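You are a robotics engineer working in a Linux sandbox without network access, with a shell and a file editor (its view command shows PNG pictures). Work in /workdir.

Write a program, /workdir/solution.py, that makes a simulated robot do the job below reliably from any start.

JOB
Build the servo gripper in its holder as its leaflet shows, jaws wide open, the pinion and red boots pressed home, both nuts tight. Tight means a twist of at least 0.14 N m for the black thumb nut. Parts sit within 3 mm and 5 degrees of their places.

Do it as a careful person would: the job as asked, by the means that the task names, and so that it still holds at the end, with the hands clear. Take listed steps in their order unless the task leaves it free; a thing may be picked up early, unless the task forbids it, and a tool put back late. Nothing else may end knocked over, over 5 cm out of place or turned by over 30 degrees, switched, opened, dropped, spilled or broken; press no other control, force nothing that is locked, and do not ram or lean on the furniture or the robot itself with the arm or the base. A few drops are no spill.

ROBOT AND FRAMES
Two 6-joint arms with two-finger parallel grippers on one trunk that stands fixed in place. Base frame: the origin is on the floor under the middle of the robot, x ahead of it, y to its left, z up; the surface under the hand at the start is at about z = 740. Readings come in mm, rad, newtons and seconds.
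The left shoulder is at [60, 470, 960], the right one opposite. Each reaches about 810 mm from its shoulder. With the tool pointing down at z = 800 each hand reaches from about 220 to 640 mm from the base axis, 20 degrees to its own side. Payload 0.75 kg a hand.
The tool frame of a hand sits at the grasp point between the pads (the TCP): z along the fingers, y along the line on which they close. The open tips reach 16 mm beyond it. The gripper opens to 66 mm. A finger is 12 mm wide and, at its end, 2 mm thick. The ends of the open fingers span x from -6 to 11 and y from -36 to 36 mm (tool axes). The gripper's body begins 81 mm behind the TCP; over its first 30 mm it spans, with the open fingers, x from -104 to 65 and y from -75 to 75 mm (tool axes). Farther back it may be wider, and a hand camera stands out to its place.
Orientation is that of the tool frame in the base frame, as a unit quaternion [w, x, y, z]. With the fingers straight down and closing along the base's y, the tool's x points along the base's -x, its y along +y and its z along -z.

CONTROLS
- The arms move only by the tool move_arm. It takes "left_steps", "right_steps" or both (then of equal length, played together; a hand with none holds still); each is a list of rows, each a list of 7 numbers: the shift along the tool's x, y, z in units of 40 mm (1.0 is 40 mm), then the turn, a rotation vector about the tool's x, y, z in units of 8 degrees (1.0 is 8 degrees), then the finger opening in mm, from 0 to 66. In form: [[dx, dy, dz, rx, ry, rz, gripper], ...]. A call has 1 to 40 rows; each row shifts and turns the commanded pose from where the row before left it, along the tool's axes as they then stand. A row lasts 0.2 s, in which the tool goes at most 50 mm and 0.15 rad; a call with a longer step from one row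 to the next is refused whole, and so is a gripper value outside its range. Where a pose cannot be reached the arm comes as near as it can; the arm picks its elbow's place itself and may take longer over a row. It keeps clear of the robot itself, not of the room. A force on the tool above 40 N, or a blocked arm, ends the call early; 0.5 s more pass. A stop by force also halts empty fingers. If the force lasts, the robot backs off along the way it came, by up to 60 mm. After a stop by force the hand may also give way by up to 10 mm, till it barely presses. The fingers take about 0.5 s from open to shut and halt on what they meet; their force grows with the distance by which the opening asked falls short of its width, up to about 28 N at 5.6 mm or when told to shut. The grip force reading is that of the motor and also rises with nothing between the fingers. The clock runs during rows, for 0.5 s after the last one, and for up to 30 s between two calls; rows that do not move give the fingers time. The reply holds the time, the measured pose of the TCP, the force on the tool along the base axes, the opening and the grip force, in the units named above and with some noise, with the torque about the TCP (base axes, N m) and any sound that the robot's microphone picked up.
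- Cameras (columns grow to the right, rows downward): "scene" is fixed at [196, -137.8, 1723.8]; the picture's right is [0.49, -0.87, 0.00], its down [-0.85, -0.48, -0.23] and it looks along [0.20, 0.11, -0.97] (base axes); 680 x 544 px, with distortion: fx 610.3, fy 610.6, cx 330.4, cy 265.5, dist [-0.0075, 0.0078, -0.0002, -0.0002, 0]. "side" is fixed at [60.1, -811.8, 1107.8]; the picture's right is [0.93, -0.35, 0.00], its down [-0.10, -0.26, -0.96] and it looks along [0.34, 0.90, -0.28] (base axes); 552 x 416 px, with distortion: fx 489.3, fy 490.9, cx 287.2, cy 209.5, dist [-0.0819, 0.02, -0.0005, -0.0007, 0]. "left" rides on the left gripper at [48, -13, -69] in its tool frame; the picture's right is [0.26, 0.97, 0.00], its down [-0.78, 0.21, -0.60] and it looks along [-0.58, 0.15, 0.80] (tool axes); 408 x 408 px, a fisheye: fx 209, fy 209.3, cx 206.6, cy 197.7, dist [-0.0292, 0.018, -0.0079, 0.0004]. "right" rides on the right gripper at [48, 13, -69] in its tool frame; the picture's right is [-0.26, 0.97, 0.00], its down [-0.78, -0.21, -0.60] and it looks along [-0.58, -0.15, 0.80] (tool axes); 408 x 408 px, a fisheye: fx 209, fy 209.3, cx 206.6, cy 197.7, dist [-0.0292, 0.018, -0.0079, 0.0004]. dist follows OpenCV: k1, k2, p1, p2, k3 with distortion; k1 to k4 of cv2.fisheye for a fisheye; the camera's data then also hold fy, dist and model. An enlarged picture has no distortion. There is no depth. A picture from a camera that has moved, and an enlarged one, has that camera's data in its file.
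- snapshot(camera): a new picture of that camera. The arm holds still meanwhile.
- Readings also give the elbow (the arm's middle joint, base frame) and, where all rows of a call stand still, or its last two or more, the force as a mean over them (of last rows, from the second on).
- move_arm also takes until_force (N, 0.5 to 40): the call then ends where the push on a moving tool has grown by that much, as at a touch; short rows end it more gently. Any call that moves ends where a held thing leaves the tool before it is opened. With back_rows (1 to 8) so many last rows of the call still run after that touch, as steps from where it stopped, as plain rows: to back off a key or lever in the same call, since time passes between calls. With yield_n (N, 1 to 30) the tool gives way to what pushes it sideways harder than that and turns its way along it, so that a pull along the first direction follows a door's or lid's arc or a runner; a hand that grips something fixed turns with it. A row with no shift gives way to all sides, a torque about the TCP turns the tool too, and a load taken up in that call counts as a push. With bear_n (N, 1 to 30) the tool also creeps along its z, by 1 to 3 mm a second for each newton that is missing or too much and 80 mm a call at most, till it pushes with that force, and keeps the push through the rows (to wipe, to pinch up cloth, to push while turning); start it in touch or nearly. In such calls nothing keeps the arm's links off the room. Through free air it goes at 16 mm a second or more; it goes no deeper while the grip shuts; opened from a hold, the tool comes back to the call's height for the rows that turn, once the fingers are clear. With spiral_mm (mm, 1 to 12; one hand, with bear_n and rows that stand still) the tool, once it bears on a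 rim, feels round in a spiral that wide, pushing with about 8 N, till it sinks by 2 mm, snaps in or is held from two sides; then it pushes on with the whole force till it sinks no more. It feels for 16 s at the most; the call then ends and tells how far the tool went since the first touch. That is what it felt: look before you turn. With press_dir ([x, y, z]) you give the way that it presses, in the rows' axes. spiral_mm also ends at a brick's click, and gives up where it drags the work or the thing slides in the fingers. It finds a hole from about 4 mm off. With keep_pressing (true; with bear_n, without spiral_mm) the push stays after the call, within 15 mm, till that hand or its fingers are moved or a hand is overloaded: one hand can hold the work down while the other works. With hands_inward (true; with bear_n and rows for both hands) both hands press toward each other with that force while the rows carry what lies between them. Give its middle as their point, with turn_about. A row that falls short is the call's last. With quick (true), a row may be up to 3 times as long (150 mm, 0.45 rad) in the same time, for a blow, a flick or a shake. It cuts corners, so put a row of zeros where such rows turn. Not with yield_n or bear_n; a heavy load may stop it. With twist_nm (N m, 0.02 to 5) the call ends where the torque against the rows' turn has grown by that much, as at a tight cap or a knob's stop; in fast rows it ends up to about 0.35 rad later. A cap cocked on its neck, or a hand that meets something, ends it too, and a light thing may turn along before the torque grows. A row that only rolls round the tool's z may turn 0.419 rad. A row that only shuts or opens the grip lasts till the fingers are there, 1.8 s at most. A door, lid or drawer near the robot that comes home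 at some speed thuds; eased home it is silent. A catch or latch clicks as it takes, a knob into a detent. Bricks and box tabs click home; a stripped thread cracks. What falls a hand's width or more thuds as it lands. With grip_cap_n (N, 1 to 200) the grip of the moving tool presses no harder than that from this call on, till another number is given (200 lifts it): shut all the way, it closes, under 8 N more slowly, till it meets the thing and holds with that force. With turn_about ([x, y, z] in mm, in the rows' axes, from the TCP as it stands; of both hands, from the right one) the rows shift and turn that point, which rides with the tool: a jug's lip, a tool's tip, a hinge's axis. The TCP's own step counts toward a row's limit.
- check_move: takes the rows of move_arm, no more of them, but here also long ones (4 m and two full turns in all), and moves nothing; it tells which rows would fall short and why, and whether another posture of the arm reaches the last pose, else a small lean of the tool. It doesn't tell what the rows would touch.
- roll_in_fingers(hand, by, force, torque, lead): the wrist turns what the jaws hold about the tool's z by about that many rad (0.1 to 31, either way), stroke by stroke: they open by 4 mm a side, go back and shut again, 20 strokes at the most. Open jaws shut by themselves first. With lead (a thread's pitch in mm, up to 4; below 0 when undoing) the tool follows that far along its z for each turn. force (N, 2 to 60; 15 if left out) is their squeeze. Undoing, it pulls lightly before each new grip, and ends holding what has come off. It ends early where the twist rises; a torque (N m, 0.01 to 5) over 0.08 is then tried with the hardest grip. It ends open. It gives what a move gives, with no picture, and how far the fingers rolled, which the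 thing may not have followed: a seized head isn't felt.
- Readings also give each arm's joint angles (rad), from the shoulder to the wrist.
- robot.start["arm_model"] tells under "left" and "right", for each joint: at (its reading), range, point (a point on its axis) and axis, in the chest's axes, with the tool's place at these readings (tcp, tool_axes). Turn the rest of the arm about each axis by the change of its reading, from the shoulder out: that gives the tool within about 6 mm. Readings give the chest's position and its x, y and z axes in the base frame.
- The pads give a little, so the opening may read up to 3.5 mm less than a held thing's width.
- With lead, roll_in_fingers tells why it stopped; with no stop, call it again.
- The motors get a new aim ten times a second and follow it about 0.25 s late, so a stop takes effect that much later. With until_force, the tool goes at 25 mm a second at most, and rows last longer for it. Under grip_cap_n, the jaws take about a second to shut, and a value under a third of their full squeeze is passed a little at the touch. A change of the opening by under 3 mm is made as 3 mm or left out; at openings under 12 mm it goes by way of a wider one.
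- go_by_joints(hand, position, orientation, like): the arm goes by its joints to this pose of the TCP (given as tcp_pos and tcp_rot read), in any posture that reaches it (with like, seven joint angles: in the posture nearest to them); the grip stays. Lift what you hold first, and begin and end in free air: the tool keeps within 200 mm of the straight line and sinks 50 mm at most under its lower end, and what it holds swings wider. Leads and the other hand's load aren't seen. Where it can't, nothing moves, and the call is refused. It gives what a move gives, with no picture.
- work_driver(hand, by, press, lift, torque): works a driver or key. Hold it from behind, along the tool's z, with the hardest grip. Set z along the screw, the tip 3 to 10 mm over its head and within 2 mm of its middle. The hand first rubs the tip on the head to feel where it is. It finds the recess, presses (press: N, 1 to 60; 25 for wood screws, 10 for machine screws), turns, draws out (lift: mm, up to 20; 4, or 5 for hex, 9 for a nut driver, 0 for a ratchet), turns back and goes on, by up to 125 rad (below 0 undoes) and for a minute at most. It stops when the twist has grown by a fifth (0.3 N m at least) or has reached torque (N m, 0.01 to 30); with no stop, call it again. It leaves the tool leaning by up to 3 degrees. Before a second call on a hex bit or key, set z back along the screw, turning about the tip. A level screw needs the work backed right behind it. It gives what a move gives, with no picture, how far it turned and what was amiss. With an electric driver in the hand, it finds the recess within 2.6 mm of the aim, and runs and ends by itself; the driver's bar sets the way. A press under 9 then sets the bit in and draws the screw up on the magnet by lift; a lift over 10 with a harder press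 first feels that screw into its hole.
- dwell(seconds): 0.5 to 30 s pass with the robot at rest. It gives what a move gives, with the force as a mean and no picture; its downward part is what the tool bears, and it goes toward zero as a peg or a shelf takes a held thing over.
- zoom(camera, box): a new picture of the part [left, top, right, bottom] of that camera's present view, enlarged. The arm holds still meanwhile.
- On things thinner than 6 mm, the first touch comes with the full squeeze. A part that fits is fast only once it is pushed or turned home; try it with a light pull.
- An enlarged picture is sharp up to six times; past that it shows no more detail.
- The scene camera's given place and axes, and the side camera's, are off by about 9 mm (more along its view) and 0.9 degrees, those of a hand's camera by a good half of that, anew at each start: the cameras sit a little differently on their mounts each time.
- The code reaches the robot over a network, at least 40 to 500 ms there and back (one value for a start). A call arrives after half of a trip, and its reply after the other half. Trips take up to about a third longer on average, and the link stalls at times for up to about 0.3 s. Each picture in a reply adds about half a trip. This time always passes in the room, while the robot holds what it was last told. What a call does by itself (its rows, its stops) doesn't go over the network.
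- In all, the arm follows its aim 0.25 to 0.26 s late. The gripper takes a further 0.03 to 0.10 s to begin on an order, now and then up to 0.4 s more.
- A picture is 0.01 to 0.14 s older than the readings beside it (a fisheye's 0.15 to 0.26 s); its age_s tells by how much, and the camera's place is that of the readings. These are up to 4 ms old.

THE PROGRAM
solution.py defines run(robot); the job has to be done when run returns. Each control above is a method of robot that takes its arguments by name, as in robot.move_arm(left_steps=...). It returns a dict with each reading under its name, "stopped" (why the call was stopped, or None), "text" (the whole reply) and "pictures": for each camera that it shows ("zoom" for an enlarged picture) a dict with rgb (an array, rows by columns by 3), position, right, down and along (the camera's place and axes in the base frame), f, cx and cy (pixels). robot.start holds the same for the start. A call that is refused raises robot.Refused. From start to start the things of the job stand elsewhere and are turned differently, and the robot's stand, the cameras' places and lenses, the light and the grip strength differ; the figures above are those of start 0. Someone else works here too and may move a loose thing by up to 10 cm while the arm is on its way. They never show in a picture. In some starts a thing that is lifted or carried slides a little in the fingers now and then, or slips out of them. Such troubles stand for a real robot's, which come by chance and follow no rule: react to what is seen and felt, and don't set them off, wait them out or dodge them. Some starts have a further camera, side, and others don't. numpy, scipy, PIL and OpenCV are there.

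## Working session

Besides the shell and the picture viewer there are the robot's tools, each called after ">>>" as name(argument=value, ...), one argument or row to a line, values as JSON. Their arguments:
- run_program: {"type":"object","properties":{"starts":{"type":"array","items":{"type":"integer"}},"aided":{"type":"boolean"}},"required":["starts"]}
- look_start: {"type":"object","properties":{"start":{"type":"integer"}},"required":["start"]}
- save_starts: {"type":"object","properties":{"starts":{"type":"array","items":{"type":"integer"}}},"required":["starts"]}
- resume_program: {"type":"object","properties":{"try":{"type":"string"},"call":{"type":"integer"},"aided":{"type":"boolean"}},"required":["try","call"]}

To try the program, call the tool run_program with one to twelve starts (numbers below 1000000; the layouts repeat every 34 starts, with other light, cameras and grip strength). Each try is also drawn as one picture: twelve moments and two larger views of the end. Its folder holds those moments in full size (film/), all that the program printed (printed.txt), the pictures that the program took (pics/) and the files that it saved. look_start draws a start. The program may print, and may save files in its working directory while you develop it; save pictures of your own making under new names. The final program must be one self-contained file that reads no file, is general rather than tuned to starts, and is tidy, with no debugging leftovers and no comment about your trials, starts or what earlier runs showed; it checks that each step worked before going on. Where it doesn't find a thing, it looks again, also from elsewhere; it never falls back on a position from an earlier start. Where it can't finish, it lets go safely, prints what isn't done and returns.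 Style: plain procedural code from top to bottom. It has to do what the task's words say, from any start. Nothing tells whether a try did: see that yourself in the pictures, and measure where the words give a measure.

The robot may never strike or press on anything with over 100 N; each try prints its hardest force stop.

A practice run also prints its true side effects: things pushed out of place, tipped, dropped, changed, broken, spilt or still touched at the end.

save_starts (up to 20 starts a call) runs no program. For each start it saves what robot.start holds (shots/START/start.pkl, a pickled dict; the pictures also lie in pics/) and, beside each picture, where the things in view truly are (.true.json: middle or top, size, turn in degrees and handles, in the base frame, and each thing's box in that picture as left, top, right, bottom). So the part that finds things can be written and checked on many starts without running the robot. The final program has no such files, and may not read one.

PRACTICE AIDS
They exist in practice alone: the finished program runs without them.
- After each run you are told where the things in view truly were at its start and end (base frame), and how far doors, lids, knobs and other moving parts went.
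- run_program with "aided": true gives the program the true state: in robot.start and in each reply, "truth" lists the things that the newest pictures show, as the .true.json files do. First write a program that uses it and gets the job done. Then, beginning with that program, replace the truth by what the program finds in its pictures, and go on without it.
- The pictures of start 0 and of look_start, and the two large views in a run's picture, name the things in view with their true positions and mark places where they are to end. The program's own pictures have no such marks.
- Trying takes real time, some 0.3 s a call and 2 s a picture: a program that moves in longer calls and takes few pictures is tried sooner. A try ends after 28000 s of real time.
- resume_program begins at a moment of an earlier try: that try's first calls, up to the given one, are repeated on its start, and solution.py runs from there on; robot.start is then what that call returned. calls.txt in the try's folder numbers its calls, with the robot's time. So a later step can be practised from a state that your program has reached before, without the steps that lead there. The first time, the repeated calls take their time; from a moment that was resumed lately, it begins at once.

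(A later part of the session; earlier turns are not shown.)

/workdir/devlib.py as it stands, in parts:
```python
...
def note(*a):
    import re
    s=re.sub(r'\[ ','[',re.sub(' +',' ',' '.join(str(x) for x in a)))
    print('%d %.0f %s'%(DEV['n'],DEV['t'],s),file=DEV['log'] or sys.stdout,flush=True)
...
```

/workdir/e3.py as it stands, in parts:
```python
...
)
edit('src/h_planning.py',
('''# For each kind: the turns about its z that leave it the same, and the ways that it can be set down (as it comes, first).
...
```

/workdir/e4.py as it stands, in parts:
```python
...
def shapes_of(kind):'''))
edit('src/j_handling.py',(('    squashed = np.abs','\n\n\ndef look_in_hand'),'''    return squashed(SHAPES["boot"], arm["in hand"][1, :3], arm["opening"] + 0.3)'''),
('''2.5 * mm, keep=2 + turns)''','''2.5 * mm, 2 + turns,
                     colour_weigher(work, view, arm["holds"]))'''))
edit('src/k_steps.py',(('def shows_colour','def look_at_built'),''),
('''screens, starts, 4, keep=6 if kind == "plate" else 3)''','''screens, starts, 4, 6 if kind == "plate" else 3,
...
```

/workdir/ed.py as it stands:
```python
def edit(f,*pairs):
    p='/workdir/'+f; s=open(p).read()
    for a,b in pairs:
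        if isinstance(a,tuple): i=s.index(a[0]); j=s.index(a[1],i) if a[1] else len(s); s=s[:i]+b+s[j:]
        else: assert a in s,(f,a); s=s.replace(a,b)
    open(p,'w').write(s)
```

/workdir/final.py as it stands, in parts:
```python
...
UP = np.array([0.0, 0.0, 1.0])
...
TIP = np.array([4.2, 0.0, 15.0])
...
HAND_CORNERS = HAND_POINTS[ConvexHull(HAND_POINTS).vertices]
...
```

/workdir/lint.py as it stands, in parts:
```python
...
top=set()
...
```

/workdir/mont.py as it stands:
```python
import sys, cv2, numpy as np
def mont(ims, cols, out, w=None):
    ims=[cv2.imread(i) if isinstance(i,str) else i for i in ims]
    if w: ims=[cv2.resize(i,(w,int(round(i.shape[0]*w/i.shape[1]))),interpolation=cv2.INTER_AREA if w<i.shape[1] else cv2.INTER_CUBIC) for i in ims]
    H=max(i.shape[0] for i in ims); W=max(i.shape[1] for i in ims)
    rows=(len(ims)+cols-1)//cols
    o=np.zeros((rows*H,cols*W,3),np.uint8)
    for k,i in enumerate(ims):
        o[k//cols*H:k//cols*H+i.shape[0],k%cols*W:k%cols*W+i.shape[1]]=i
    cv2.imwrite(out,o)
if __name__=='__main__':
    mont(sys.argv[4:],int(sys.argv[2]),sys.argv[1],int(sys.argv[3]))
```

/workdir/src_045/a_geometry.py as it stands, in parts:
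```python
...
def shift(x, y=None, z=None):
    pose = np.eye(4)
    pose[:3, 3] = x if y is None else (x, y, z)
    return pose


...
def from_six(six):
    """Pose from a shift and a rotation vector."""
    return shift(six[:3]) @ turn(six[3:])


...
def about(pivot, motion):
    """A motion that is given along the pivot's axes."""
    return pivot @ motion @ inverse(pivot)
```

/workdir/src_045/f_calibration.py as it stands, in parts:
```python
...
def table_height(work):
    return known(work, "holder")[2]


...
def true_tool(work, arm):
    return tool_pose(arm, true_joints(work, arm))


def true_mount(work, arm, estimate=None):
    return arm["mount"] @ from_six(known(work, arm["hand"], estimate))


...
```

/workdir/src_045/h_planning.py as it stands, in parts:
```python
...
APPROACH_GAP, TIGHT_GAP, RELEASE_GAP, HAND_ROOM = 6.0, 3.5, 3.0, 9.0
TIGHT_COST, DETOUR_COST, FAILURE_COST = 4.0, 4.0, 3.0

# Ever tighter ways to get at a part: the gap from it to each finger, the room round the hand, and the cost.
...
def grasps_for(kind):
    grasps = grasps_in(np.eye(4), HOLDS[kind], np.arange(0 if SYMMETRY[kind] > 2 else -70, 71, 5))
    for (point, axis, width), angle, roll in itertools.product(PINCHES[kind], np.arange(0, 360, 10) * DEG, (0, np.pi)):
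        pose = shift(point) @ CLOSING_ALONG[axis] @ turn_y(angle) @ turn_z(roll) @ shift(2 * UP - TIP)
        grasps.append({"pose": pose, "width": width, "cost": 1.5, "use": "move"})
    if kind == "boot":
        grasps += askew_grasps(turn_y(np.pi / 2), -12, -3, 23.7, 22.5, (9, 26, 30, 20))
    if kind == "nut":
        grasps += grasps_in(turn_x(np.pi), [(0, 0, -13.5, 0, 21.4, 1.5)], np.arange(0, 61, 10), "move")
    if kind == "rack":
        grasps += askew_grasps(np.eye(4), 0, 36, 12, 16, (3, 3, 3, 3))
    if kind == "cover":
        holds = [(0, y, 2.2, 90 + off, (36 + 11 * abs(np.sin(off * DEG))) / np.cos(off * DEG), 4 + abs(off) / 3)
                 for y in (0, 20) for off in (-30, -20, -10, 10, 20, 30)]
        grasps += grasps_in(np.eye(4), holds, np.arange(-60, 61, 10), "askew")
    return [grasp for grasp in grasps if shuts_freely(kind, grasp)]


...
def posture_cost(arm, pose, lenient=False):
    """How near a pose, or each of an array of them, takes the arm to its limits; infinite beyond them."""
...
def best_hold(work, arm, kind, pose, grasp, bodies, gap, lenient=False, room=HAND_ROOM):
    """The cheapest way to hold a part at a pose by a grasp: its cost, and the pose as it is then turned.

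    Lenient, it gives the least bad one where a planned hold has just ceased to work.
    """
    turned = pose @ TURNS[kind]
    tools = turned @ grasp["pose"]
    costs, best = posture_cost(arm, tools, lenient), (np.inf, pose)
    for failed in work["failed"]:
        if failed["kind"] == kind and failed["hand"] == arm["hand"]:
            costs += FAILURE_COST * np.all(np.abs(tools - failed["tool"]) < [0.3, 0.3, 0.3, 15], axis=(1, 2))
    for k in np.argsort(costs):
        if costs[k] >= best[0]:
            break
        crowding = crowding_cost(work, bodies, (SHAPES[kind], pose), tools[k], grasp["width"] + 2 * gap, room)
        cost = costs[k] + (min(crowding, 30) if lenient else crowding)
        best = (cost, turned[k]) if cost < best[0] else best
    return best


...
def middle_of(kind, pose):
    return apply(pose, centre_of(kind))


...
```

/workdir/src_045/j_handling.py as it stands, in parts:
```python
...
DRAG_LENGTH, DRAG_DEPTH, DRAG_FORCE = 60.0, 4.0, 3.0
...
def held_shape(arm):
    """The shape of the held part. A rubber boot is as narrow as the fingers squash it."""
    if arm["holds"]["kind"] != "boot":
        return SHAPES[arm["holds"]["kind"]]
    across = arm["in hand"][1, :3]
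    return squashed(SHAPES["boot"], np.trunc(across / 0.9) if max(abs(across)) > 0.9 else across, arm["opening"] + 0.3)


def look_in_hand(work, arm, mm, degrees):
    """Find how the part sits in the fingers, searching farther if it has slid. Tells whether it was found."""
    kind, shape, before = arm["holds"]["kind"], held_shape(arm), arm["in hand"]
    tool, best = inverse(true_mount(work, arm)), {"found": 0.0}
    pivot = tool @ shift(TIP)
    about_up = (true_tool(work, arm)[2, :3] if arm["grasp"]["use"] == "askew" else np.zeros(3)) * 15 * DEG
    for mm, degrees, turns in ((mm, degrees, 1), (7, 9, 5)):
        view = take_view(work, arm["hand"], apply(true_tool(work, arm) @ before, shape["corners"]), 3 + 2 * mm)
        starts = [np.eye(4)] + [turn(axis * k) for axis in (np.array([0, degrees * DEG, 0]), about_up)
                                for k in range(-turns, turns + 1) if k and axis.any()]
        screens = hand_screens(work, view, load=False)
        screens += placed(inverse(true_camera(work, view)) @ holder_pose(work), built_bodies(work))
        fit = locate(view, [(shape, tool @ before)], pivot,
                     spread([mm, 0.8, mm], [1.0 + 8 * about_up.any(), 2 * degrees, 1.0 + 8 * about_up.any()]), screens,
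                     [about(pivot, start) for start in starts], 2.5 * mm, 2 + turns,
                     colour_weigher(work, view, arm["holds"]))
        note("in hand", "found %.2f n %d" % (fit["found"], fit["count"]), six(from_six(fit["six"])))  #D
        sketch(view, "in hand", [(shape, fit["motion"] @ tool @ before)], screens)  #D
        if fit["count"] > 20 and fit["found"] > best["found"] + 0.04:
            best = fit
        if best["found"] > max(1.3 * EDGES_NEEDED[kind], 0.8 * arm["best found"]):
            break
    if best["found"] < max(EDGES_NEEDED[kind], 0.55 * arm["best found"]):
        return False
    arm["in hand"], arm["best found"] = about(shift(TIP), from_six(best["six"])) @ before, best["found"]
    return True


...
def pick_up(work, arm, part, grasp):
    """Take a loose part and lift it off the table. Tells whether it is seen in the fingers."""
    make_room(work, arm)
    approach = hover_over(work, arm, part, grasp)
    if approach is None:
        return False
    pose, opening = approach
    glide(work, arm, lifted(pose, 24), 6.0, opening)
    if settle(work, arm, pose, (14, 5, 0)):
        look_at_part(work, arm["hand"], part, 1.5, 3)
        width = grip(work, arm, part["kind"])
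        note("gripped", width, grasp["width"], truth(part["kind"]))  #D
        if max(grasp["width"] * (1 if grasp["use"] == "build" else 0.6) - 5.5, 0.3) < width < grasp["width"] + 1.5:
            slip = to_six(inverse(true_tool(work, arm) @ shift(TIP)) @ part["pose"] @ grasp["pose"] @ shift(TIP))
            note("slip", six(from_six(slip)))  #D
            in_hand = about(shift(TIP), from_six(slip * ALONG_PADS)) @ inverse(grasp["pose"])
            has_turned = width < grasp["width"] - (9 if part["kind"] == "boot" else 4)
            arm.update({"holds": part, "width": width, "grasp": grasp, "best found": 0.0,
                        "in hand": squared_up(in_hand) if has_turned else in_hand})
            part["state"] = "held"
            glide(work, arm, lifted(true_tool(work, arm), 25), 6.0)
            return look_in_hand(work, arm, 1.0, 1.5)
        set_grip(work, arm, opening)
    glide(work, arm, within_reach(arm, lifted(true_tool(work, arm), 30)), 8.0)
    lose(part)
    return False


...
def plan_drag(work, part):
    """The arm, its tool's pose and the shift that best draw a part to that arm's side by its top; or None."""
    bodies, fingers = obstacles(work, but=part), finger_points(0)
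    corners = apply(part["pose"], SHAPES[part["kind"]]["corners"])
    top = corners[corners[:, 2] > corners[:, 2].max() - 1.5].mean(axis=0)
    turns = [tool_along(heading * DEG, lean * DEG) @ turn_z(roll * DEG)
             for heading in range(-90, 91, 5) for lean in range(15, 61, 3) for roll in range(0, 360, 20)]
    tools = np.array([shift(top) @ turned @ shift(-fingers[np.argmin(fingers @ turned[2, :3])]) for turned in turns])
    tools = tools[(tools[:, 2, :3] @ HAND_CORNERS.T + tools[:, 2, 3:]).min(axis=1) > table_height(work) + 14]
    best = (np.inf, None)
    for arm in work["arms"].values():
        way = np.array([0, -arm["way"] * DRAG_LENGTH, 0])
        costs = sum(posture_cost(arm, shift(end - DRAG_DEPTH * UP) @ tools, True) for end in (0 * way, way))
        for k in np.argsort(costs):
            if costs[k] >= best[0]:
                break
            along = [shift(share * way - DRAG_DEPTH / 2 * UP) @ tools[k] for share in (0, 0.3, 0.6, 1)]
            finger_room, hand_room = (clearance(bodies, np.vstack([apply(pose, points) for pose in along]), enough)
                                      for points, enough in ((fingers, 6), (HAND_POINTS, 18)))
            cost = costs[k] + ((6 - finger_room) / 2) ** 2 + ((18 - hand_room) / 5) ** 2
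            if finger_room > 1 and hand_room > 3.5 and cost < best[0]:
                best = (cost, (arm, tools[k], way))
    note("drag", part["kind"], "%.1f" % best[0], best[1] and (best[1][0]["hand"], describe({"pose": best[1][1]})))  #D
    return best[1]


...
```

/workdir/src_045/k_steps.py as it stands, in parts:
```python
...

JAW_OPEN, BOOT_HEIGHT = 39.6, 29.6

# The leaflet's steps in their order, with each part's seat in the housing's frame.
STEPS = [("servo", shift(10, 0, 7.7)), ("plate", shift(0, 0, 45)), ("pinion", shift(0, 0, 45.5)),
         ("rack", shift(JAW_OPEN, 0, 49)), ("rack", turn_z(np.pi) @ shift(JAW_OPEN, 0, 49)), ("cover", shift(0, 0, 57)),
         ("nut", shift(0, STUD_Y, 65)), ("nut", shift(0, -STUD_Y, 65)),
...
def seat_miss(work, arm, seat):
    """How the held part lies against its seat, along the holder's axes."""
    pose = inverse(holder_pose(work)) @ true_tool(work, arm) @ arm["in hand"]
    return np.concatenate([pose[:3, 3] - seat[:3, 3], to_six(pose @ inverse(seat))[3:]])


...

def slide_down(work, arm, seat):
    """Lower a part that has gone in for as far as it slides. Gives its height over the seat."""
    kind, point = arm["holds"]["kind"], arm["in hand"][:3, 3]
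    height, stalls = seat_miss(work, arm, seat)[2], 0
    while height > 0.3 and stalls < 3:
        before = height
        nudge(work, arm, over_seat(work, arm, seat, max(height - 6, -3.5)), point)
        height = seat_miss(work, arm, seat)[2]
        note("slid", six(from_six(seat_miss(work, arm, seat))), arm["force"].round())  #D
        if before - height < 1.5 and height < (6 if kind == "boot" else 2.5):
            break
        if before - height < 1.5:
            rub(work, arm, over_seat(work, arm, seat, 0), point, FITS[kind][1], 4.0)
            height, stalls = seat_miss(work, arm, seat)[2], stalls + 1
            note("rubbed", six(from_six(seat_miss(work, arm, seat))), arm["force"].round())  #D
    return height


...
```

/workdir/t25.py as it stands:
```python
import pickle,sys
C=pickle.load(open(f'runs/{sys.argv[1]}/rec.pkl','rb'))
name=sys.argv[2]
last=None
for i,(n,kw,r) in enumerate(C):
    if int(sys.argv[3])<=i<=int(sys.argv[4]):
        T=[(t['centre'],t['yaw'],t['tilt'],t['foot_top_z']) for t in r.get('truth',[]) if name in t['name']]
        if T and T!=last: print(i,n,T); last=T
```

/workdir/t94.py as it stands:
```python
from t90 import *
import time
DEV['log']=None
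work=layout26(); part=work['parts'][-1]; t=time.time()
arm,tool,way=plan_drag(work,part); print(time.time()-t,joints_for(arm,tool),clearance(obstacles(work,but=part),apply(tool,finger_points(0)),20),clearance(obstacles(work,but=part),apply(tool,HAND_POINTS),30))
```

```bash
cd /workdir && cat > e5.py <<'EOF'
from ed import edit
edit('src/j_handling.py',
('''    top = corners[corners[:, 2] > corners[:, 2].max() - 1.5].mean(axis=0)
''','''    top = corners[corners[:, 2] > corners[:, 2].max() - 1.5]
    behind, under = (4.5, 0.0) if np.ptp(top[:, :2], axis=0).min() > 12 else (11.0, 3.0)
'''),
('''    """The arm, its tool's pose and the shift that best draw a part to that arm's side by its top; or None."""
''','''    """The arm, its tool's pose and the shift that best draw a part to that arm's side; or None.

    The fingertips bear on the hind half of a flat top, and hook behind any other.
    """
'''),
('''    tools = np.array([shift(top) @ turned @ shift(-fingers[np.argmin(fingers @ turned[2, :3])]) for turned in turns])
    tools = tools[(tools[:, 2, :3] @ HAND_CORNERS.T + tools[:, 2, 3:]).min(axis=1) > table_height(work) + 14]
    best = (np.inf, None)
    for arm in work["arms"].values():
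        way = np.array([0, -arm["way"] * DRAG_LENGTH, 0])
''','''    on_top = shift(top.mean(axis=0) - under * UP) @ np.array(
        [turned @ shift(-fingers[np.argmin(fingers @ turned[2, :3])]) for turned in turns])
    on_top = on_top[(on_top[:, 2, :3] @ HAND_CORNERS.T + on_top[:, 2, 3:]).min(axis=1) > table_height(work) + 14]
    best = (np.inf, None)
    for arm in work["arms"].values():
        tools, way = shift(0, arm["way"] * behind, 0) @ on_top, np.array([0, -arm["way"] * DRAG_LENGTH, 0])
'''),
('''held_shape(arm), arm["in hand"]
''','''held_shape(arm), shift(-arm["felt"]) @ arm["in hand"]
'''),
('''    arm["in hand"], arm["best found"] = about(shift(TIP), from_six(best["six"])) @ before, best["found"]
''','''    arm["in hand"] = shift(arm["felt"]) @ about(shift(TIP), from_six(best["six"])) @ before
    arm["best found"] = best["found"]
'''),
('''"grasp": grasp, "best found": 0.0,
''','''"grasp": grasp, "best found": 0.0, "felt": np.zeros(3),
'''))
edit('src/h_planning.py',
('''    costs, best = posture_cost(arm, tools, lenient), (np.inf, pose)
''','''    costs, best = posture_cost(arm, tools, lenient) + TURN_COST * (np.arange(len(tools)) > 0), (np.inf, pose)
'''),
('''TIGHT_COST, DETOUR_COST, FAILURE_COST = 4.0, 4.0, 3.0
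''','''TIGHT_COST, DETOUR_COST, FAILURE_COST, TURN_COST = 4.0, 4.0, 3.0, 0.1
'''))
edit('src/k_steps.py',
('''def slide_down(work''','''def feel_distance(work, arm, seat):
    """A camera judges poorly how far off a held nut is. Resting on its stud, the nut has a known height, which tells."""
    height = seat_miss(work, arm, seat)[2]
    sight = middle_of("nut", arm["in hand"]) - true_mount(work, arm)[:3, 3]
    felt = sight * (np.clip(height, *NUT_ON_STUD) - height) / (true_tool(work, arm)[2, :3] @ sight)
    if np.linalg.norm(felt) < 4:
        arm["felt"], arm["in hand"] = arm["felt"] + felt, shift(felt) @ arm["in hand"]
    note("felt", felt.round(1), "height %.1f" % height)  #D


def slide_down(work'''),
('''            if kind == "nut":
                entered =''','''            if kind == "nut":
                feel_distance(work, arm, seat)
                entered ='''),
('''JAW_OPEN, BOOT_HEIGHT = 39.6, 29.6
''','''JAW_OPEN, BOOT_HEIGHT = 39.6, 29.6

# How high over its seat a nut stands on its stud: with the stud's tip in its hole, and on its rim.
NUT_ON_STUD = (6.2, 7.1)
'''))
EOF
PYTHONPATH=. python3 e5.py && python3 t94.py && python3 build.py && python3 lint.py; grep -n "def true_mount" -A8 src/*.py; grep -n '"best found"' src/*.py; grep -h "on the stud" runs/04*/log.txt | wc -l
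```

```text
0 0 drag nut 8.6 ('left', 'at [626. 7. 759.] z [0.43 -0.61 -0.67] x [-0.23 -0.79 0.57]')
1.376546859741211 [0.6  1.2  0.76 0.63 0.45 1.62] 3.82586813360615 12.624703768897575
2833 lines; over 120: 1
unused top []
k 174     """A camera judges poorly how far off a held nut is. Resting on its stud, the nut has a known height, which tells."""
src/f_calibration.py:109:def true_mount(work, arm, estimate=None):
src/f_calibration.py-110-    return arm["mount"] @ from_six(known(work, arm["hand"], estimate))
src/f_calibration.py-111-
src/f_calibration.py-112-
src/f_calibration.py-113-def true_camera(work, view, estimate=None):
src/f_calibration.py-114-    """The true pose of the camera that took a view."""
src/f_calibration.py-115-    name = view["camera"]
src/f_calibration.py-116-    if name not in HANDS:
src/f_calibration.py-117-        return view["pose"] @ from_six(known(work, name, estimate))
src/j_handling.py:45:        if best["found"] > max(1.3 * EDGES_NEEDED[kind], 0.8 * arm["best found"]):
src/j_handling.py:47:    if best["found"] < max(EDGES_NEEDED[kind], 0.55 * arm["best found"]):
src/j_handling.py:50:    arm["best found"] = best["found"]
src/j_handling.py:115:            arm.update({"holds": part, "width": width, "grasp": grasp, "best found": 0.0, "felt": np.zeros(3),
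31
```

```bash
cd /workdir && cat > e5.py <<'EOF'
from ed import edit
edit('src/k_steps.py',
('''A camera judges poorly how far off a held nut is. Resting on its stud, the nut has a known height, which tells.''','''The camera judges poorly how far off a held nut is. Its known height as it rests on the stud tells better.'''))
EOF
PYTHONPATH=. python3 e5.py; cp runs/044_start60/solution.py solution.py; cat solution.py | head -5
```

```text
import sys; sys.path.insert(0,'/workdir')
from base import *
import base
def body(robot):
    work = start_work(robot)
```

>>> run_program(
  starts=[60,94,128,162,196,230,264,298],
  aided=true,
)

```text
start 60: the program ran to its end; ended at 210 s after 105 calls; force stops 0; side effects: none; picture: runs/046_start60/film.png
truly, at the start (base frame, mm): gripper servo middle [632.0, -167.0, 761.0], turned -170.0 degrees; guide plate middle [522.0, 118.0, 746.0], turned -80.0 degrees; gripper cover middle [432.0, -108.0, 744.0], turned -115.0 degrees; rack jaw middle [320.0, 47.0, 765.0], turned 159.0 degrees; rack jaw middle [336.0, -85.0, 765.0], turned -80.0 degrees; pinion middle [396.0, 16.0, 752.0], turned 86.0 degrees; finger boot middle [345.0, 127.0, 749.0], turned -165.0 degrees; black thumb nut middle [604.0, -99.0, 748.0], turned 170.0 degrees; finger boot middle [338.0, -169.0, 749.0], turned -139.0 degrees; black thumb nut middle [628.0, 15.0, 748.0], turned -116.0 degrees; battery middle [336.0, -275.0, 747.0], turned -93.0 degrees; battery middle [378.0, -275.0, 747.0], turned -86.0 degrees; yellow gear motor middle [455.0, -275.0, 751.0], turned -90.0 degrees; rover wheel middle [456.0, -355.0, 771.0], turned 0.0 degrees; gripper housing middle [535.0, -5.0, 778.0], turned -90.0 degrees; bumper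 middle [353.0, -385.0, 749.0], turned -96.0 degrees
truly, at the end (base frame, mm): gripper servo middle [632.0, -167.0, 761.0], turned -170.0 degrees; guide plate middle [522.0, 118.0, 746.0], turned -80.0 degrees; gripper cover middle [432.0, -108.0, 744.0], turned -115.0 degrees; rack jaw middle [320.0, 47.0, 765.0], turned 159.0 degrees; rack jaw middle [336.0, -85.0, 765.0], turned -80.0 degrees; pinion middle [396.0, 16.0, 752.0], turned 86.0 degrees; finger boot middle [345.0, 127.0, 749.0], turned -165.0 degrees; black thumb nut middle [604.0, -99.0, 748.0], turned 170.0 degrees; finger boot middle [338.0, -169.0, 749.0], turned -139.0 degrees; black thumb nut middle [633.0, 38.0, 751.0], turned 163.0 degrees; spacer sleeve middle [360.0, -470.0, 754.0], turned 90.0 degrees; spacer sleeve middle [366.0, -520.0, 754.0], turned 90.0 degrees; bumper middle [353.0, -385.0, 749.0], turned -96.0 degrees; spacer sleeve middle [360.0, -570.0, 754.0], turned 90.0 degrees; rover wheel middle [456.0, -355.0, 771.0], turned 0.0 degrees; battery middle [336.0, -275.0, 747.0], turned -93.0 degrees

start 94: the program ran to its end; ended at 255 s after 115 calls; force stops 0; side effects: none; picture: runs/046_start94/film.png
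truly, at the start (base frame, mm): gripper servo middle [632.0, -168.0, 761.0], turned -171.0 degrees; guide plate middle [522.0, 118.0, 746.0], turned -80.0 degrees; gripper cover middle [432.0, -109.0, 744.0], turned -115.0 degrees; rack jaw middle [320.0, 47.0, 765.0], turned 159.0 degrees; rack jaw middle [336.0, -85.0, 765.0], turned -80.0 degrees; pinion middle [396.0, 16.0, 752.0], turned 86.0 degrees; finger boot middle [345.0, 127.0, 749.0], turned -165.0 degrees; black thumb nut middle [604.0, -100.0, 748.0], turned 170.0 degrees; finger boot middle [338.0, -169.0, 749.0], turned -139.0 degrees; black thumb nut middle [628.0, 15.0, 748.0], turned -116.0 degrees; rover wheel middle [456.0, -355.0, 771.0], turned 0.0 degrees; yellow gear motor middle [455.0, -275.0, 751.0], turned -90.0 degrees; battery middle [378.0, -275.0, 747.0], turned -86.0 degrees; battery middle [336.0, -275.0, 747.0], turned -93.0 degrees; bumper middle [353.0, -385.0, 749.0], turned -96.0 degrees; controller deck middle [596.0, -296.0, 750.0], turned -93.0 degrees
truly, at the end (base frame, mm): gripper servo middle [632.0, -168.0, 761.0], turned -171.0 degrees; guide plate middle [522.0, 118.0, 746.0], turned -80.0 degrees; gripper cover middle [432.0, -109.0, 744.0], turned -115.0 degrees; rack jaw middle [320.0, 47.0, 765.0], turned 159.0 degrees; rack jaw middle [336.0, -85.0, 765.0], turned -80.0 degrees; pinion middle [396.0, 16.0, 752.0], turned 86.0 degrees; finger boot middle [345.0, 127.0, 749.0], turned -165.0 degrees; black thumb nut middle [604.0, -100.0, 748.0], turned 170.0 degrees; finger boot middle [338.0, -169.0, 749.0], turned -139.0 degrees; black thumb nut middle [624.0, 51.0, 748.0], turned 130.0 degrees; spacer sleeve middle [360.0, -470.0, 754.0], turned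 90.0 degrees; spacer sleeve middle [366.0, -520.0, 754.0], turned 90.0 degrees; bumper middle [353.0, -385.0, 749.0], turned -96.0 degrees; spacer sleeve middle [360.0, -570.0, 754.0], turned 90.0 degrees; rover wheel middle [456.0, -355.0, 771.0], turned 0.0 degrees; battery middle [336.0, -275.0, 747.0], turned -93.0 degrees

start 128: the program ran to its end; ended at 187 s after 102 calls; force stops 0; side effects: none; picture: runs/046_start128/film.png
truly, at the start (base frame, mm): gripper servo middle [632.0, -168.0, 761.0], turned -171.0 degrees; guide plate middle [522.0, 118.0, 746.0], turned -80.0 degrees; gripper cover middle [432.0, -109.0, 744.0], turned -115.0 degrees; rack jaw middle [320.0, 47.0, 765.0], turned 159.0 degrees; rack jaw middle [336.0, -85.0, 765.0], turned -80.0 degrees; pinion middle [396.0, 16.0, 752.0], turned 86.0 degrees; finger boot middle [345.0, 127.0, 749.0], turned -165.0 degrees; black thumb nut middle [604.0, -100.0, 748.0], turned 170.0 degrees; finger boot middle [338.0, -169.0, 749.0], turned -139.0 degrees; black thumb nut middle [628.0, 15.0, 748.0], turned -116.0 degrees; battery middle [378.0, -275.0, 747.0], turned -86.0 degrees; battery middle [336.0, -275.0, 747.0], turned -93.0 degrees; gripper housing middle [535.0, -5.0, 778.0], turned -90.0 degrees; rover wheel middle [456.0, -355.0, 771.0], turned 0.0 degrees; yellow gear motor middle [455.0, -275.0, 751.0], turned -90.0 degrees; bumper middle [353.0, -385.0, 749.0], turned -96.0 degrees
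truly, at the end (base frame, mm): gripper servo middle [632.0, -168.0, 761.0], turned -171.0 degrees; guide plate middle [522.0, 118.0, 746.0], turned -80.0 degrees; gripper cover middle [432.0, -109.0, 744.0], turned -115.0 degrees; rack jaw middle [320.0, 47.0, 765.0], turned 159.0 degrees; rack jaw middle [336.0, -85.0, 765.0], turned -80.0 degrees; pinion middle [396.0, 16.0, 752.0], turned 86.0 degrees; finger boot middle [345.0, 127.0, 749.0], turned -165.0 degrees; black thumb nut middle [604.0, -100.0, 748.0], turned 170.0 degrees; finger boot middle [338.0, -169.0, 749.0], turned -139.0 degrees; black thumb nut middle [639.0, 2.0, 750.0], turned -12.0 degrees; spacer sleeve middle [360.0, -470.0, 754.0], turned 90.0 degrees; spacer sleeve middle [366.0, -520.0, 754.0], turned 90.0 degrees; bumper middle [353.0, -385.0, 749.0], turned -96.0 degrees; spacer sleeve middle [360.0, -570.0, 754.0], turned 90.0 degrees; rover wheel middle [456.0, -355.0, 771.0], turned 0.0 degrees; battery middle [336.0, -275.0, 747.0], turned -93.0 degrees

start 162: the program ran to its end; ended at 216 s after 127 calls; force stops 0; side effects: none; picture: runs/046_start162/film.png
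truly, at the start (base frame, mm): gripper servo middle [632.0, -167.0, 761.0], turned -170.0 degrees; guide plate middle [522.0, 118.0, 746.0], turned -80.0 degrees; gripper cover middle [432.0, -108.0, 744.0], turned -115.0 degrees; rack jaw middle [320.0, 47.0, 765.0], turned 159.0 degrees; rack jaw middle [336.0, -85.0, 765.0], turned -80.0 degrees; pinion middle [396.0, 16.0, 752.0], turned 86.0 degrees; finger boot middle [345.0, 127.0, 749.0], turned -165.0 degrees; black thumb nut middle [604.0, -99.0, 748.0], turned 170.0 degrees; finger boot middle [338.0, -169.0, 749.0], turned -139.0 degrees; black thumb nut middle [628.0, 15.0, 748.0], turned -116.0 degrees; battery middle [336.0, -275.0, 747.0], turned -93.0 degrees; battery middle [378.0, -275.0, 747.0], turned -86.0 degrees; yellow gear motor middle [455.0, -275.0, 751.0], turned -90.0 degrees; rover wheel middle [456.0, -355.0, 771.0], turned 0.0 degrees; bumper middle [353.0, -385.0, 749.0], turned -96.0 degrees; gripper housing middle [535.0, -5.0, 778.0], turned -90.0 degrees
truly, at the end (base frame, mm): gripper servo middle [632.0, -167.0, 761.0], turned -170.0 degrees; guide plate middle [522.0, 118.0, 746.0], turned -80.0 degrees; gripper cover middle [432.0, -108.0, 744.0], turned -115.0 degrees; rack jaw middle [320.0, 47.0, 765.0], turned 159.0 degrees; rack jaw middle [336.0, -85.0, 765.0], turned -80.0 degrees; pinion middle [396.0, 16.0, 752.0], turned 86.0 degrees; finger boot middle [345.0, 127.0, 749.0], turned -165.0 degrees; black thumb nut middle [604.0, -99.0, 748.0], turned 170.0 degrees; finger boot middle [338.0, -169.0, 749.0], turned -139.0 degrees; black thumb nut middle [685.0, 104.0, 751.0], turned -50.0 degrees; spacer sleeve middle [360.0, -470.0, 754.0], turned 90.0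 degrees; spacer sleeve middle [366.0, -520.0, 754.0], turned 90.0 degrees; bumper middle [353.0, -385.0, 749.0], turned -96.0 degrees; spacer sleeve middle [360.0, -570.0, 754.0], turned 90.0 degrees; rover wheel middle [456.0, -355.0, 771.0], turned 0.0 degrees; battery middle [336.0, -275.0, 747.0], turned -93.0 degrees

start 196: the program ran to its end; ended at 290 s after 155 calls; force stops 0; side effects: none; picture: runs/046_start196/film.png
truly, at the start (base frame, mm): gripper servo middle [632.0, -168.0, 761.0], turned -171.0 degrees; guide plate middle [522.0, 118.0, 746.0], turned -80.0 degrees; gripper cover middle [432.0, -109.0, 744.0], turned -115.0 degrees; rack jaw middle [320.0, 47.0, 765.0], turned 159.0 degrees; rack jaw middle [336.0, -85.0, 765.0], turned -80.0 degrees; pinion middle [396.0, 16.0, 752.0], turned 86.0 degrees; finger boot middle [345.0, 127.0, 749.0], turned -165.0 degrees; black thumb nut middle [604.0, -100.0, 748.0], turned 170.0 degrees; finger boot middle [338.0, -169.0, 749.0], turned -139.0 degrees; black thumb nut middle [628.0, 15.0, 748.0], turned -116.0 degrees; battery middle [336.0, -275.0, 747.0], turned -93.0 degrees; battery middle [378.0, -275.0, 747.0], turned -86.0 degrees; yellow gear motor middle [455.0, -275.0, 751.0], turned -90.0 degrees; rover wheel middle [456.0, -355.0, 771.0], turned 0.0 degrees; bumper middle [353.0, -385.0, 749.0], turned -96.0 degrees; gripper housing middle [535.0, -5.0, 778.0], turned -90.0 degrees
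truly, at the end (base frame, mm): gripper servo middle [632.0, -168.0, 761.0], turned -171.0 degrees; guide plate middle [522.0, 118.0, 746.0], turned -80.0 degrees; gripper cover middle [432.0, -109.0, 744.0], turned -115.0 degrees; rack jaw middle [320.0, 47.0, 765.0], turned 159.0 degrees; rack jaw middle [336.0, -85.0, 765.0], turned -80.0 degrees; pinion middle [396.0, 16.0, 752.0], turned 86.0 degrees; finger boot middle [345.0, 127.0, 749.0], turned -165.0 degrees; black thumb nut middle [604.0, -100.0, 748.0], turned 170.0 degrees; finger boot middle [338.0, -169.0, 749.0], turned -139.0 degrees; black thumb nut middle [412.0, 127.0, 751.0], turned -31.0 degrees; spacer sleeve middle [360.0, -470.0, 754.0], turned 90.0 degrees; spacer sleeve middle [366.0, -520.0, 754.0], turned 90.0 degrees; bumper middle [353.0, -385.0, 749.0], turned -96.0 degrees; spacer sleeve middle [360.0, -570.0, 754.0], turned 90.0 degrees; rover wheel middle [456.0, -355.0, 771.0], turned 0.0 degrees; battery middle [336.0, -275.0, 747.0], turned -93.0 degrees

start 230: the program ran to its end; ended at 254 s after 134 calls; force stops 0; side effects: none; picture: runs/046_start230/film.png
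truly, at the start (base frame, mm): gripper servo middle [632.0, -168.0, 761.0], turned -171.0 degrees; guide plate middle [522.0, 118.0, 746.0], turned -80.0 degrees; gripper cover middle [432.0, -109.0, 744.0], turned -115.0 degrees; rack jaw middle [320.0, 47.0, 765.0], turned 159.0 degrees; rack jaw middle [336.0, -85.0, 765.0], turned -80.0 degrees; pinion middle [396.0, 16.0, 752.0], turned 86.0 degrees; finger boot middle [345.0, 127.0, 749.0], turned -165.0 degrees; black thumb nut middle [604.0, -100.0, 748.0], turned 170.0 degrees; finger boot middle [338.0, -169.0, 749.0], turned -139.0 degrees; black thumb nut middle [628.0, 15.0, 748.0], turned -116.0 degrees; battery middle [336.0, -275.0, 747.0], turned -93.0 degrees; battery middle [378.0, -275.0, 747.0], turned -86.0 degrees; yellow gear motor middle [455.0, -275.0, 751.0], turned -90.0 degrees; rover wheel middle [456.0, -355.0, 771.0], turned 0.0 degrees; bumper middle [353.0, -385.0, 749.0], turned -96.0 degrees; gripper housing middle [535.0, -5.0, 778.0], turned -90.0 degrees
truly, at the end (base frame, mm): gripper servo middle [632.0, -168.0, 761.0], turned -171.0 degrees; guide plate middle [522.0, 118.0, 746.0], turned -80.0 degrees; gripper cover middle [432.0, -109.0, 744.0], turned -115.0 degrees; rack jaw middle [320.0, 47.0, 765.0], turned 159.0 degrees; rack jaw middle [336.0, -85.0, 765.0], turned -80.0 degrees; pinion middle [396.0, 16.0, 752.0], turned 86.0 degrees; finger boot middle [345.0, 127.0, 749.0], turned -165.0 degrees; black thumb nut middle [604.0, -100.0, 748.0], turned 170.0 degrees; finger boot middle [338.0, -169.0, 749.0], turned -139.0 degrees; black thumb nut middle [648.0, 55.0, 751.0], turned -176.0 degrees; spacer sleeve middle [360.0, -470.0, 754.0], turned 90.0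 degrees; spacer sleeve middle [366.0, -520.0, 754.0], turned 90.0 degrees; bumper middle [353.0, -385.0, 749.0], turned -96.0 degrees; spacer sleeve middle [360.0, -570.0, 754.0], turned 90.0 degrees; rover wheel middle [456.0, -355.0, 771.0], turned 0.0 degrees; battery middle [336.0, -275.0, 747.0], turned -93.0 degrees

start 264: the program ran to its end; ended at 202 s after 102 calls; force stops 0; side effects: none; picture: runs/046_start264/film.png
truly, at the start (base frame, mm): gripper servo middle [632.0, -168.0, 761.0], turned -171.0 degrees; guide plate middle [522.0, 118.0, 746.0], turned -80.0 degrees; gripper cover middle [432.0, -109.0, 744.0], turned -115.0 degrees; rack jaw middle [320.0, 47.0, 765.0], turned 159.0 degrees; rack jaw middle [336.0, -85.0, 765.0], turned -80.0 degrees; pinion middle [396.0, 16.0, 752.0], turned 86.0 degrees; finger boot middle [345.0, 127.0, 749.0], turned -165.0 degrees; black thumb nut middle [604.0, -100.0, 748.0], turned 170.0 degrees; finger boot middle [338.0, -169.0, 749.0], turned -139.0 degrees; black thumb nut middle [628.0, 15.0, 748.0], turned -116.0 degrees; battery middle [336.0, -275.0, 747.0], turned -93.0 degrees; battery middle [378.0, -275.0, 747.0], turned -86.0 degrees; yellow gear motor middle [455.0, -275.0, 751.0], turned -90.0 degrees; rover wheel middle [456.0, -355.0, 771.0], turned 0.0 degrees; bumper middle [353.0, -385.0, 749.0], turned -96.0 degrees; spacer sleeve middle [360.0, -470.0, 754.0], turned 90.0 degrees
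truly, at the end (base frame, mm): gripper servo middle [632.0, -168.0, 761.0], turned -171.0 degrees; guide plate middle [522.0, 118.0, 746.0], turned -80.0 degrees; gripper cover middle [432.0, -109.0, 744.0], turned -115.0 degrees; rack jaw middle [320.0, 47.0, 765.0], turned 159.0 degrees; rack jaw middle [336.0, -85.0, 765.0], turned -80.0 degrees; pinion middle [396.0, 16.0, 752.0], turned 86.0 degrees; finger boot middle [345.0, 127.0, 749.0], turned -165.0 degrees; black thumb nut middle [604.0, -100.0, 748.0], turned 170.0 degrees; finger boot middle [338.0, -169.0, 749.0], turned -139.0 degrees; black thumb nut middle [630.0, 39.0, 751.0], turned -173.0 degrees; spacer sleeve middle [360.0, -470.0, 754.0], turned 90.0 degrees; spacer sleeve middle [366.0, -520.0, 754.0], turned 90.0 degrees; bumper middle [353.0, -385.0, 749.0], turned -96.0 degrees; spacer sleeve middle [360.0, -570.0, 754.0], turned 90.0 degrees; rover wheel middle [456.0, -355.0, 771.0], turned 0.0 degrees; battery middle [336.0, -275.0, 747.0], turned -93.0 degrees

start 298: the program ran to its end; ended at 306 s after 125 calls; force stops 0; side effects: none; picture: runs/046_start298/film.png
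truly, at the start (base frame, mm): gripper servo middle [632.0, -168.0, 761.0], turned -171.0 degrees; guide plate middle [522.0, 118.0, 746.0], turned -80.0 degrees; gripper cover middle [432.0, -109.0, 744.0], turned -115.0 degrees; rack jaw middle [320.0, 47.0, 765.0], turned 159.0 degrees; rack jaw middle [336.0, -85.0, 765.0], turned -80.0 degrees; pinion middle [396.0, 16.0, 752.0], turned 86.0 degrees; finger boot middle [345.0, 127.0, 749.0], turned -165.0 degrees; black thumb nut middle [604.0, -100.0, 748.0], turned 170.0 degrees; finger boot middle [338.0, -169.0, 749.0], turned -139.0 degrees; black thumb nut middle [628.0, 15.0, 748.0], turned -116.0 degrees; gripper housing middle [535.0, -5.0, 778.0], turned -90.0 degrees; battery middle [336.0, -275.0, 747.0], turned -93.0 degrees; battery middle [378.0, -275.0, 747.0], turned -86.0 degrees; yellow gear motor middle [455.0, -275.0, 751.0], turned -90.0 degrees; rover wheel middle [456.0, -355.0, 771.0], turned 0.0 degrees; bumper middle [353.0, -385.0, 749.0], turned -96.0 degrees
truly, at the end (base frame, mm): gripper servo middle [632.0, -168.0, 761.0], turned -171.0 degrees; guide plate middle [522.0, 118.0, 746.0], turned -80.0 degrees; gripper cover middle [432.0, -109.0, 744.0], turned -115.0 degrees; rack jaw middle [320.0, 47.0, 765.0], turned 159.0 degrees; rack jaw middle [336.0, -85.0, 765.0], turned -80.0 degrees; pinion middle [396.0, 16.0, 752.0], turned 86.0 degrees; finger boot middle [345.0, 127.0, 749.0], turned -165.0 degrees; black thumb nut middle [604.0, -100.0, 748.0], turned 170.0 degrees; finger boot middle [338.0, -169.0, 749.0], turned -139.0 degrees; black thumb nut middle [623.0, 22.0, 750.0], turned -136.0 degrees; spacer sleeve middle [360.0, -470.0, 754.0], turned 90.0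 degrees; spacer sleeve middle [366.0, -520.0, 754.0], turned 90.0 degrees; bumper middle [353.0, -385.0, 749.0], turned -96.0 degrees; spacer sleeve middle [360.0, -570.0, 754.0], turned 90.0 degrees; rover wheel middle [456.0, -355.0, 771.0], turned 0.0 degrees; battery middle [336.0, -275.0, 747.0], turned -93.0 degrees
```

```bash
cd /workdir && for s in 60 94 128 162 196 230 264 298; do echo == $s; grep -E "drag|sink|settle|later nut .(8|9|1)..?," runs/046_start$s/log.txt | cut -c1-130 | head -14;  python3 t25.py 046_start$s nut 50 130 | sed 's/move_arm//; s/zoom//; s/\[(\[604[^)]*),//' | head -6; done 2>&1 | cut -c1-140 | head -150
```

```text
== 60
61 113 later nut (92, 21) inf
61 113 drag nut 4.9 ('left', 'at [623. 17. 758.] z [0.37 -0.64 -0.67] x [-0.3 -0.77 0.57]')
66 128 sink 10 [0.2 1.7 -2.3] [-9. 5. 5.]
67 130 sink 0 [-0.2 0.3 1.6] [-11. 6. 6.]
68 131 sink -4.0 [-2.9 0.6 -6.1] [-5. 3. 7.]
70 135 dragged [7.1 1. 10. ] [14. -8. -10.]
82 156 later nut (92, 29) inf
82 156 drag nut 2.7 ('left', 'at [622. 19. 763.] z [0.37 -0.64 -0.67] x [-0.3 -0.77 0.57]')
87 172 sink 10 [-0.2 -1. 0.6] [-3. 1. 5.]
88 173 sink 0 [1.1 -1.8 4.1] [-14. 6. 7.]
89 174 settle [-0.4 1.1 1. ] [15. -8. -10.]
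90 175 sink -4.0 [0.9 1.2 -3.6] [0. 0. 4.]
92 179 dragged [5.9 1.3 7.9] [15. -8. -10.]
104 199 later nut (96, 44) 13.0
50   ([628.0, 15.0, 748.0], -116.0, 0, [740.0, 756.0])]
70   ([626.0, 24.0, 750.0], -132.0, 54, [734.0, 767.0])]
92   ([633.0, 38.0, 751.0], 163.0, 90, [738.0, 763.0])]
== 94
58 119 later nut (93, 21) inf
58 119 drag nut 4.9 ('left', 'at [625. 14. 758.] z [0.37 -0.64 -0.67] x [-0.3 -0.77 0.57]')
63 135 sink 10 [0.2 0.4 -1.8] [2. -1. 4.]
64 136 sink 0 [0.5 -0.2 -0.1] [2. -1. 4.]
65 138 sink -4.0 [-1. 0.7 -5.9] [-7. 4. 9.]
67 142 dragged [6.7 -1.2 11.8] [15. -7. -10.]
79 164 later nut (91, 35) inf
85 182 later nut (89, 35) inf
91 199 later nut (89, 34) inf
91 199 drag nut 1.9 ('left', 'at [627. 31. 758.] z [0.43 -0.51 -0.74] x [0.84 0.53 0.12]')
96 214 sink 10 [0.5 0.7 2. ] [3. -2. 3.]
97 215 sink 0 [1.1 -0.4 1.7] [-5. 3. 4.]
98 216 settle [0.9 -0.7 1.7] [-7. 4. 3.]
99 217 settle [-1.1 -0.6 1.1] [-2. 2. 2.]
50   ([628.0, 15.0, 748.0], -116.0, 0, [740.0, 756.0])]
67   ([626.0, 29.0, 751.0], -168.0, 90, [736.0, 766.0])]
102   ([624.0, 51.0, 748.0], 130.0, 180, [740.0, 756.0])]
== 128
62 112 later nut (93, 19) inf
62 112 drag nut 5.7 ('left', 'at [626. 5. 758.] z [0.37 -0.64 -0.67] x [-0.3 -0.77 0.57]')
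67 127 sink 10 [2.2 -0.3 4.9] [-15. 8. 6.]
68 128 sink 0 [1.2 -0.3 0.6] [-8. 4. 5.]
69 130 sink -4.0 [-2.5 0.4 -6. ] [-5. 3. 6.]
71 134 dragged [4.7 1.5 6.5] [15. -7. -10.]
83 153 later nut (91, 28) inf
83 153 drag nut 3.4 ('left', 'at [624. 7. 763.] z [0.33 -0.7 -0.63] x [0.38 0.71 -0.6 ]')
88 169 sink 10 [1.5 -1.7 2.8] [-5. 2. 4.]
89 170 sink 0 [-0.9 -0.8 -1.4] [-2. 1. 5.]
90 172 sink -4.0 [-0.9 -0.2 -1.1] [-5. 2. 5.]
92 176 dragged [4.7 -1.7 10.9] [13. -7. -9.]
102 185 later nut (105, 5) inf
102 185 drag nut inf None
50   ([628.0, 15.0, 748.0], -116.0, 0, [740.0, 756.0])]
71   ([626.0, 23.0, 750.0], -132.0, 54, [734.0, 767.0])]
90   ([627.0, 23.0, 750.0], -130.0, 54, [734.0, 767.0])]
91   ([627.0, 23.0, 750.0], -129.0, 53, [734.0, 767.0])]
92   ([639.0, 2.0, 750.0], -12.0, 53, [735.0, 766.0])]
== 162
60 104 later nut (92, 21) inf
60 104 drag nut 5.1 ('left', 'at [626. 12. 758.] z [0.37 -0.64 -0.67] x [-0.3 -0.77 0.57]')
65 119 sink 10 [-0.8 0.8 -0.6] [-9. 5. 6.]
66 120 sink 0 [-0.6 -0. 0.4] [-12. 7. 5.]
67 121 sink -4.0 [-2.9 1.1 -5.9] [-11. 6. 10.]
69 125 dragged [4.9 -0.7 9.6] [15. -7. -10.]
81 144 later nut (89, 28) inf
81 144 drag nut 3.4 ('left', 'at [625. 14. 764.] z [0.39 -0.67 -0.63] x [0. 0.68 -0.73]')
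86 159 sink 10 [1.2 0.3 2.7] [-12. 7. 6.]
87 160 sink 0 [-2.1 0.5 -0.8] [-5. 3. 6.]
88 161 settle [-0.9 0.1 0.2] [-5. 3. 3.]
89 162 sink -4.0 [0.7 0.6 -0.6] [-2. 2. 3.]
91 166 dragged [5.6 -0.9 9.7] [14. -8. -10.]
108 187 later nut (148, 62) inf
50   ([628.0, 15.0, 748.0], -116.0, 0, [740.0, 756.0])]
69   ([623.0, 23.0, 750.0], -137.0, 54, [734.0, 767.0])]
91   ([684.0, 57.0, 751.0], -163.0, 90, [736.0, 766.0])]
115   ([684.0, 57.0, 751.0], -162.0, 90, [736.0, 766.0])]
116   ([684.0, 57.0, 751.0], -162.0, 89, [736.0, 766.0])]
117   ([687.0, 103.0, 751.0], -52.0, 92, [737.0, 765.0])]
== 196
59 112 later nut (92, 22) inf
59 112 drag nut 5.2 ('left', 'at [625. 16. 758.] z [0.37 -0.64 -0.67] x [-0.3 -0.77 0.57]')
64 127 sink 10 [0.6 0.2 2.2] [-3. 1. 4.]
65 128 sink 0 [1.9 -0.8 2.4] [-12. 6. 6.]
66 129 settle [0.2 -0.2 0.7] [-10. 6. 5.]
67 130 sink -4.0 [-2.1 1.2 -5.6] [-1. 0. 4.]
69 134 dragged [3.4 -0.3 8.1] [15. -7. -11.]
81 154 later nut (90, 30) inf
81 154 drag nut 3.3 ('left', 'at [623. 20. 762.] z [0.33 -0.7 -0.63] x [0.38 0.71 -0.6 ]')
86 171 sink 10 [0.3 1.8 -3.3] [-4. 4. 4.]
87 172 sink 0 [-0.7 0.2 -3.4] [2. -1. 3.]
88 173 settle [0.2 -0.6 0.7] [-2. 1. 3.]
89 174 sink -4.0 [2.5 0.1 1.2] [-10. 6. 7.]
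91 179 dragged [6.5 -2.8 14.3] [16. -8. -10.]
50   ([628.0, 15.0, 748.0], -116.0, 0, [740.0, 756.0])]
69   ([626.0, 23.0, 750.0], -132.0, 54, [734.0, 767.0])]
91   ([645.0, 31.0, 751.0], 156.0, 90, [739.0, 762.0])]
110   ([644.0, 31.0, 751.0], 157.0, 90, [738.0, 763.0])]
111   ([644.0, 32.0, 751.0], 156.0, 90, [738.0, 763.0])]
113   ([645.0, 31.0, 751.0], 160.0, 90, [739.0, 763.0])]
== 230
58 102 later nut (92, 21) inf
58 102 drag nut 4.8 ('left', 'at [622. 13. 758.] z [0.37 -0.64 -0.67] x [-0.3 -0.77 0.57]')
64 121 sink 10 [2.6 -1.9 11. ] [9. -5. -8.]
65 122 sink 0 [1.2 0.1 -0.3] [-10. 5. 5.]
66 123 sink -4.0 [-1.7 1.2 -6.3] [-9. 5. 7.]
68 127 dragged [3.1 0. 6. ] [15. -8. -10.]
80 145 later nut (91, 29) inf
80 145 drag nut 2.8 ('left', 'at [622. 16. 762.] z [0.37 -0.64 -0.67] x [0.3 0.77 -0.57]')
85 160 sink 10 [1.6 1.3 2.7] [-13. 10. 6.]
86 161 sink 0 [-1.1 -0.6 -1. ] [-8. 6. 5.]
87 162 sink -4.0 [-0.5 0.6 -1.1] [-6. 4. 5.]
89 166 dragged [6.5 0.6 9.1] [10. -7. -10.]
101 185 later nut (99, 40) inf
107 206 later nut (99, 38) inf
50   ([628.0, 15.0, 748.0], -116.0, 0, [740.0, 756.0])]
68   ([626.0, 24.0, 750.0], -133.0, 54, [734.0, 767.0])]
89   ([635.0, 33.0, 750.0], -148.0, 54, [734.0, 767.0])]
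114   ([635.0, 33.0, 750.0], -145.0, 54, [734.0, 767.0])]
116   ([648.0, 55.0, 751.0], -176.0, 90, [736.0, 766.0])]
== 264
58 109 later nut (92, 21) inf
58 109 drag nut 4.9 ('left', 'at [627. 12. 758.] z [0.37 -0.64 -0.67] x [-0.3 -0.77 0.57]')
63 123 sink 10 [1.2 -0.5 1.3] [-5. 3. 4.]
64 124 sink 0 [0.6 -0.2 0.2] [4. -1. 1.]
65 126 sink -4.0 [-0. 0.5 -6.3] [-8. 4. 7.]
67 130 dragged [6.6 -1. 9. ] [16. -7. -10.]
79 149 later nut (88, 28) inf
79 149 drag nut 2.9 ('left', 'at [624. 13. 764.] z [0.41 -0.58 -0.71] x [0.22 0.81 -0.54]')
84 166 sink 10 [-0.7 0. 1.8] [-14. 10. 5.]
85 167 sink 0 [-1.2 0.5 -1.7] [-8. 5. 4.]
86 168 settle [-0.2 0.9 -0.5] [1. -1. 1.]
87 169 sink -4.0 [-0.1 0.2 -0.4] [-4. 3. 4.]
89 173 dragged [4.9 -0.3 9.5] [15. -7. -9.]
101 192 later nut (94, 46) 4.6
50   ([628.0, 15.0, 748.0], -116.0, 0, [740.0, 756.0])]
67   ([623.0, 23.0, 750.0], -137.0, 54, [734.0, 767.0])]
89   ([630.0, 39.0, 751.0], -173.0, 90, [738.0, 763.0])]
== 298
60 112 later nut (92, 20) inf
60 112 drag nut 5.7 ('left', 'at [628. 11. 758.] z [0.37 -0.64 -0.67] x [-0.3 -0.77 0.57]')
65 128 sink 10 [0.9 0.1 0.8] [-6. 4. 3.]
66 128 sink 0 [-0.5 0.9 -1.5] [2. -0. 3.]
67 130 sink -4.0 [-2.1 -0.3 -5.6] [-3. 3. 6.]
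69 134 dragged [6.6 -0.2 9.4] [16. -8. -10.]
81 154 later nut (87, 27) inf
81 154 drag nut 3.6 ('left', 'at [629. 16. 763.] z [0.33 -0.7 -0.63] x [0.92 0.08 0.39]')
91 186 later nut (88, 28) inf
91 186 drag nut 4.1 ('left', 'at [631. 17. 762.] z [0.33 -0.7 -0.63] x [0.92 0.08 0.39]')
101 219 later nut (87, 28) inf
101 219 drag nut 4.1 ('left', 'at [630. 17. 762.] z [0.33 -0.7 -0.63] x [0.92 0.08 0.39]')
111 252 later nut (88, 27) inf
```

```bash
cd /workdir && ls runs/04[456]_start*/dbg/*peek_drag.jpg | awk -F/ '{print $2,$4}' | sort -u -k1,1; python3 mont.py v/a.png 4 400 $(for r in 044_start60 044_start162 045_start94 044_start94 046_start60 046_start162 046_start264 046_start128; do ls runs/$r/dbg/*peek_drag.jpg 2>/dev/null | head -1; done)
```

```text
044_start128 0070_044_peek_drag.jpg
044_start162 0068_042_peek_drag.jpg
044_start60 0068_041_peek_drag.jpg
044_start94 0065_039_peek_drag.jpg
045_start128 0069_043_peek_drag.jpg
045_start196 0068_041_peek_drag.jpg
045_start60 0069_043_peek_drag.jpg
045_start94 0067_039_peek_drag.jpg
046_start128 0070_044_peek_drag.jpg
046_start162 0068_042_peek_drag.jpg
046_start196 0068_041_peek_drag.jpg
046_start230 0067_040_peek_drag.jpg
046_start264 0066_040_peek_drag.jpg
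046_start298 0068_042_peek_drag.jpg
046_start60 0069_043_peek_drag.jpg
046_start94 0066_040_peek_drag.jpg
```

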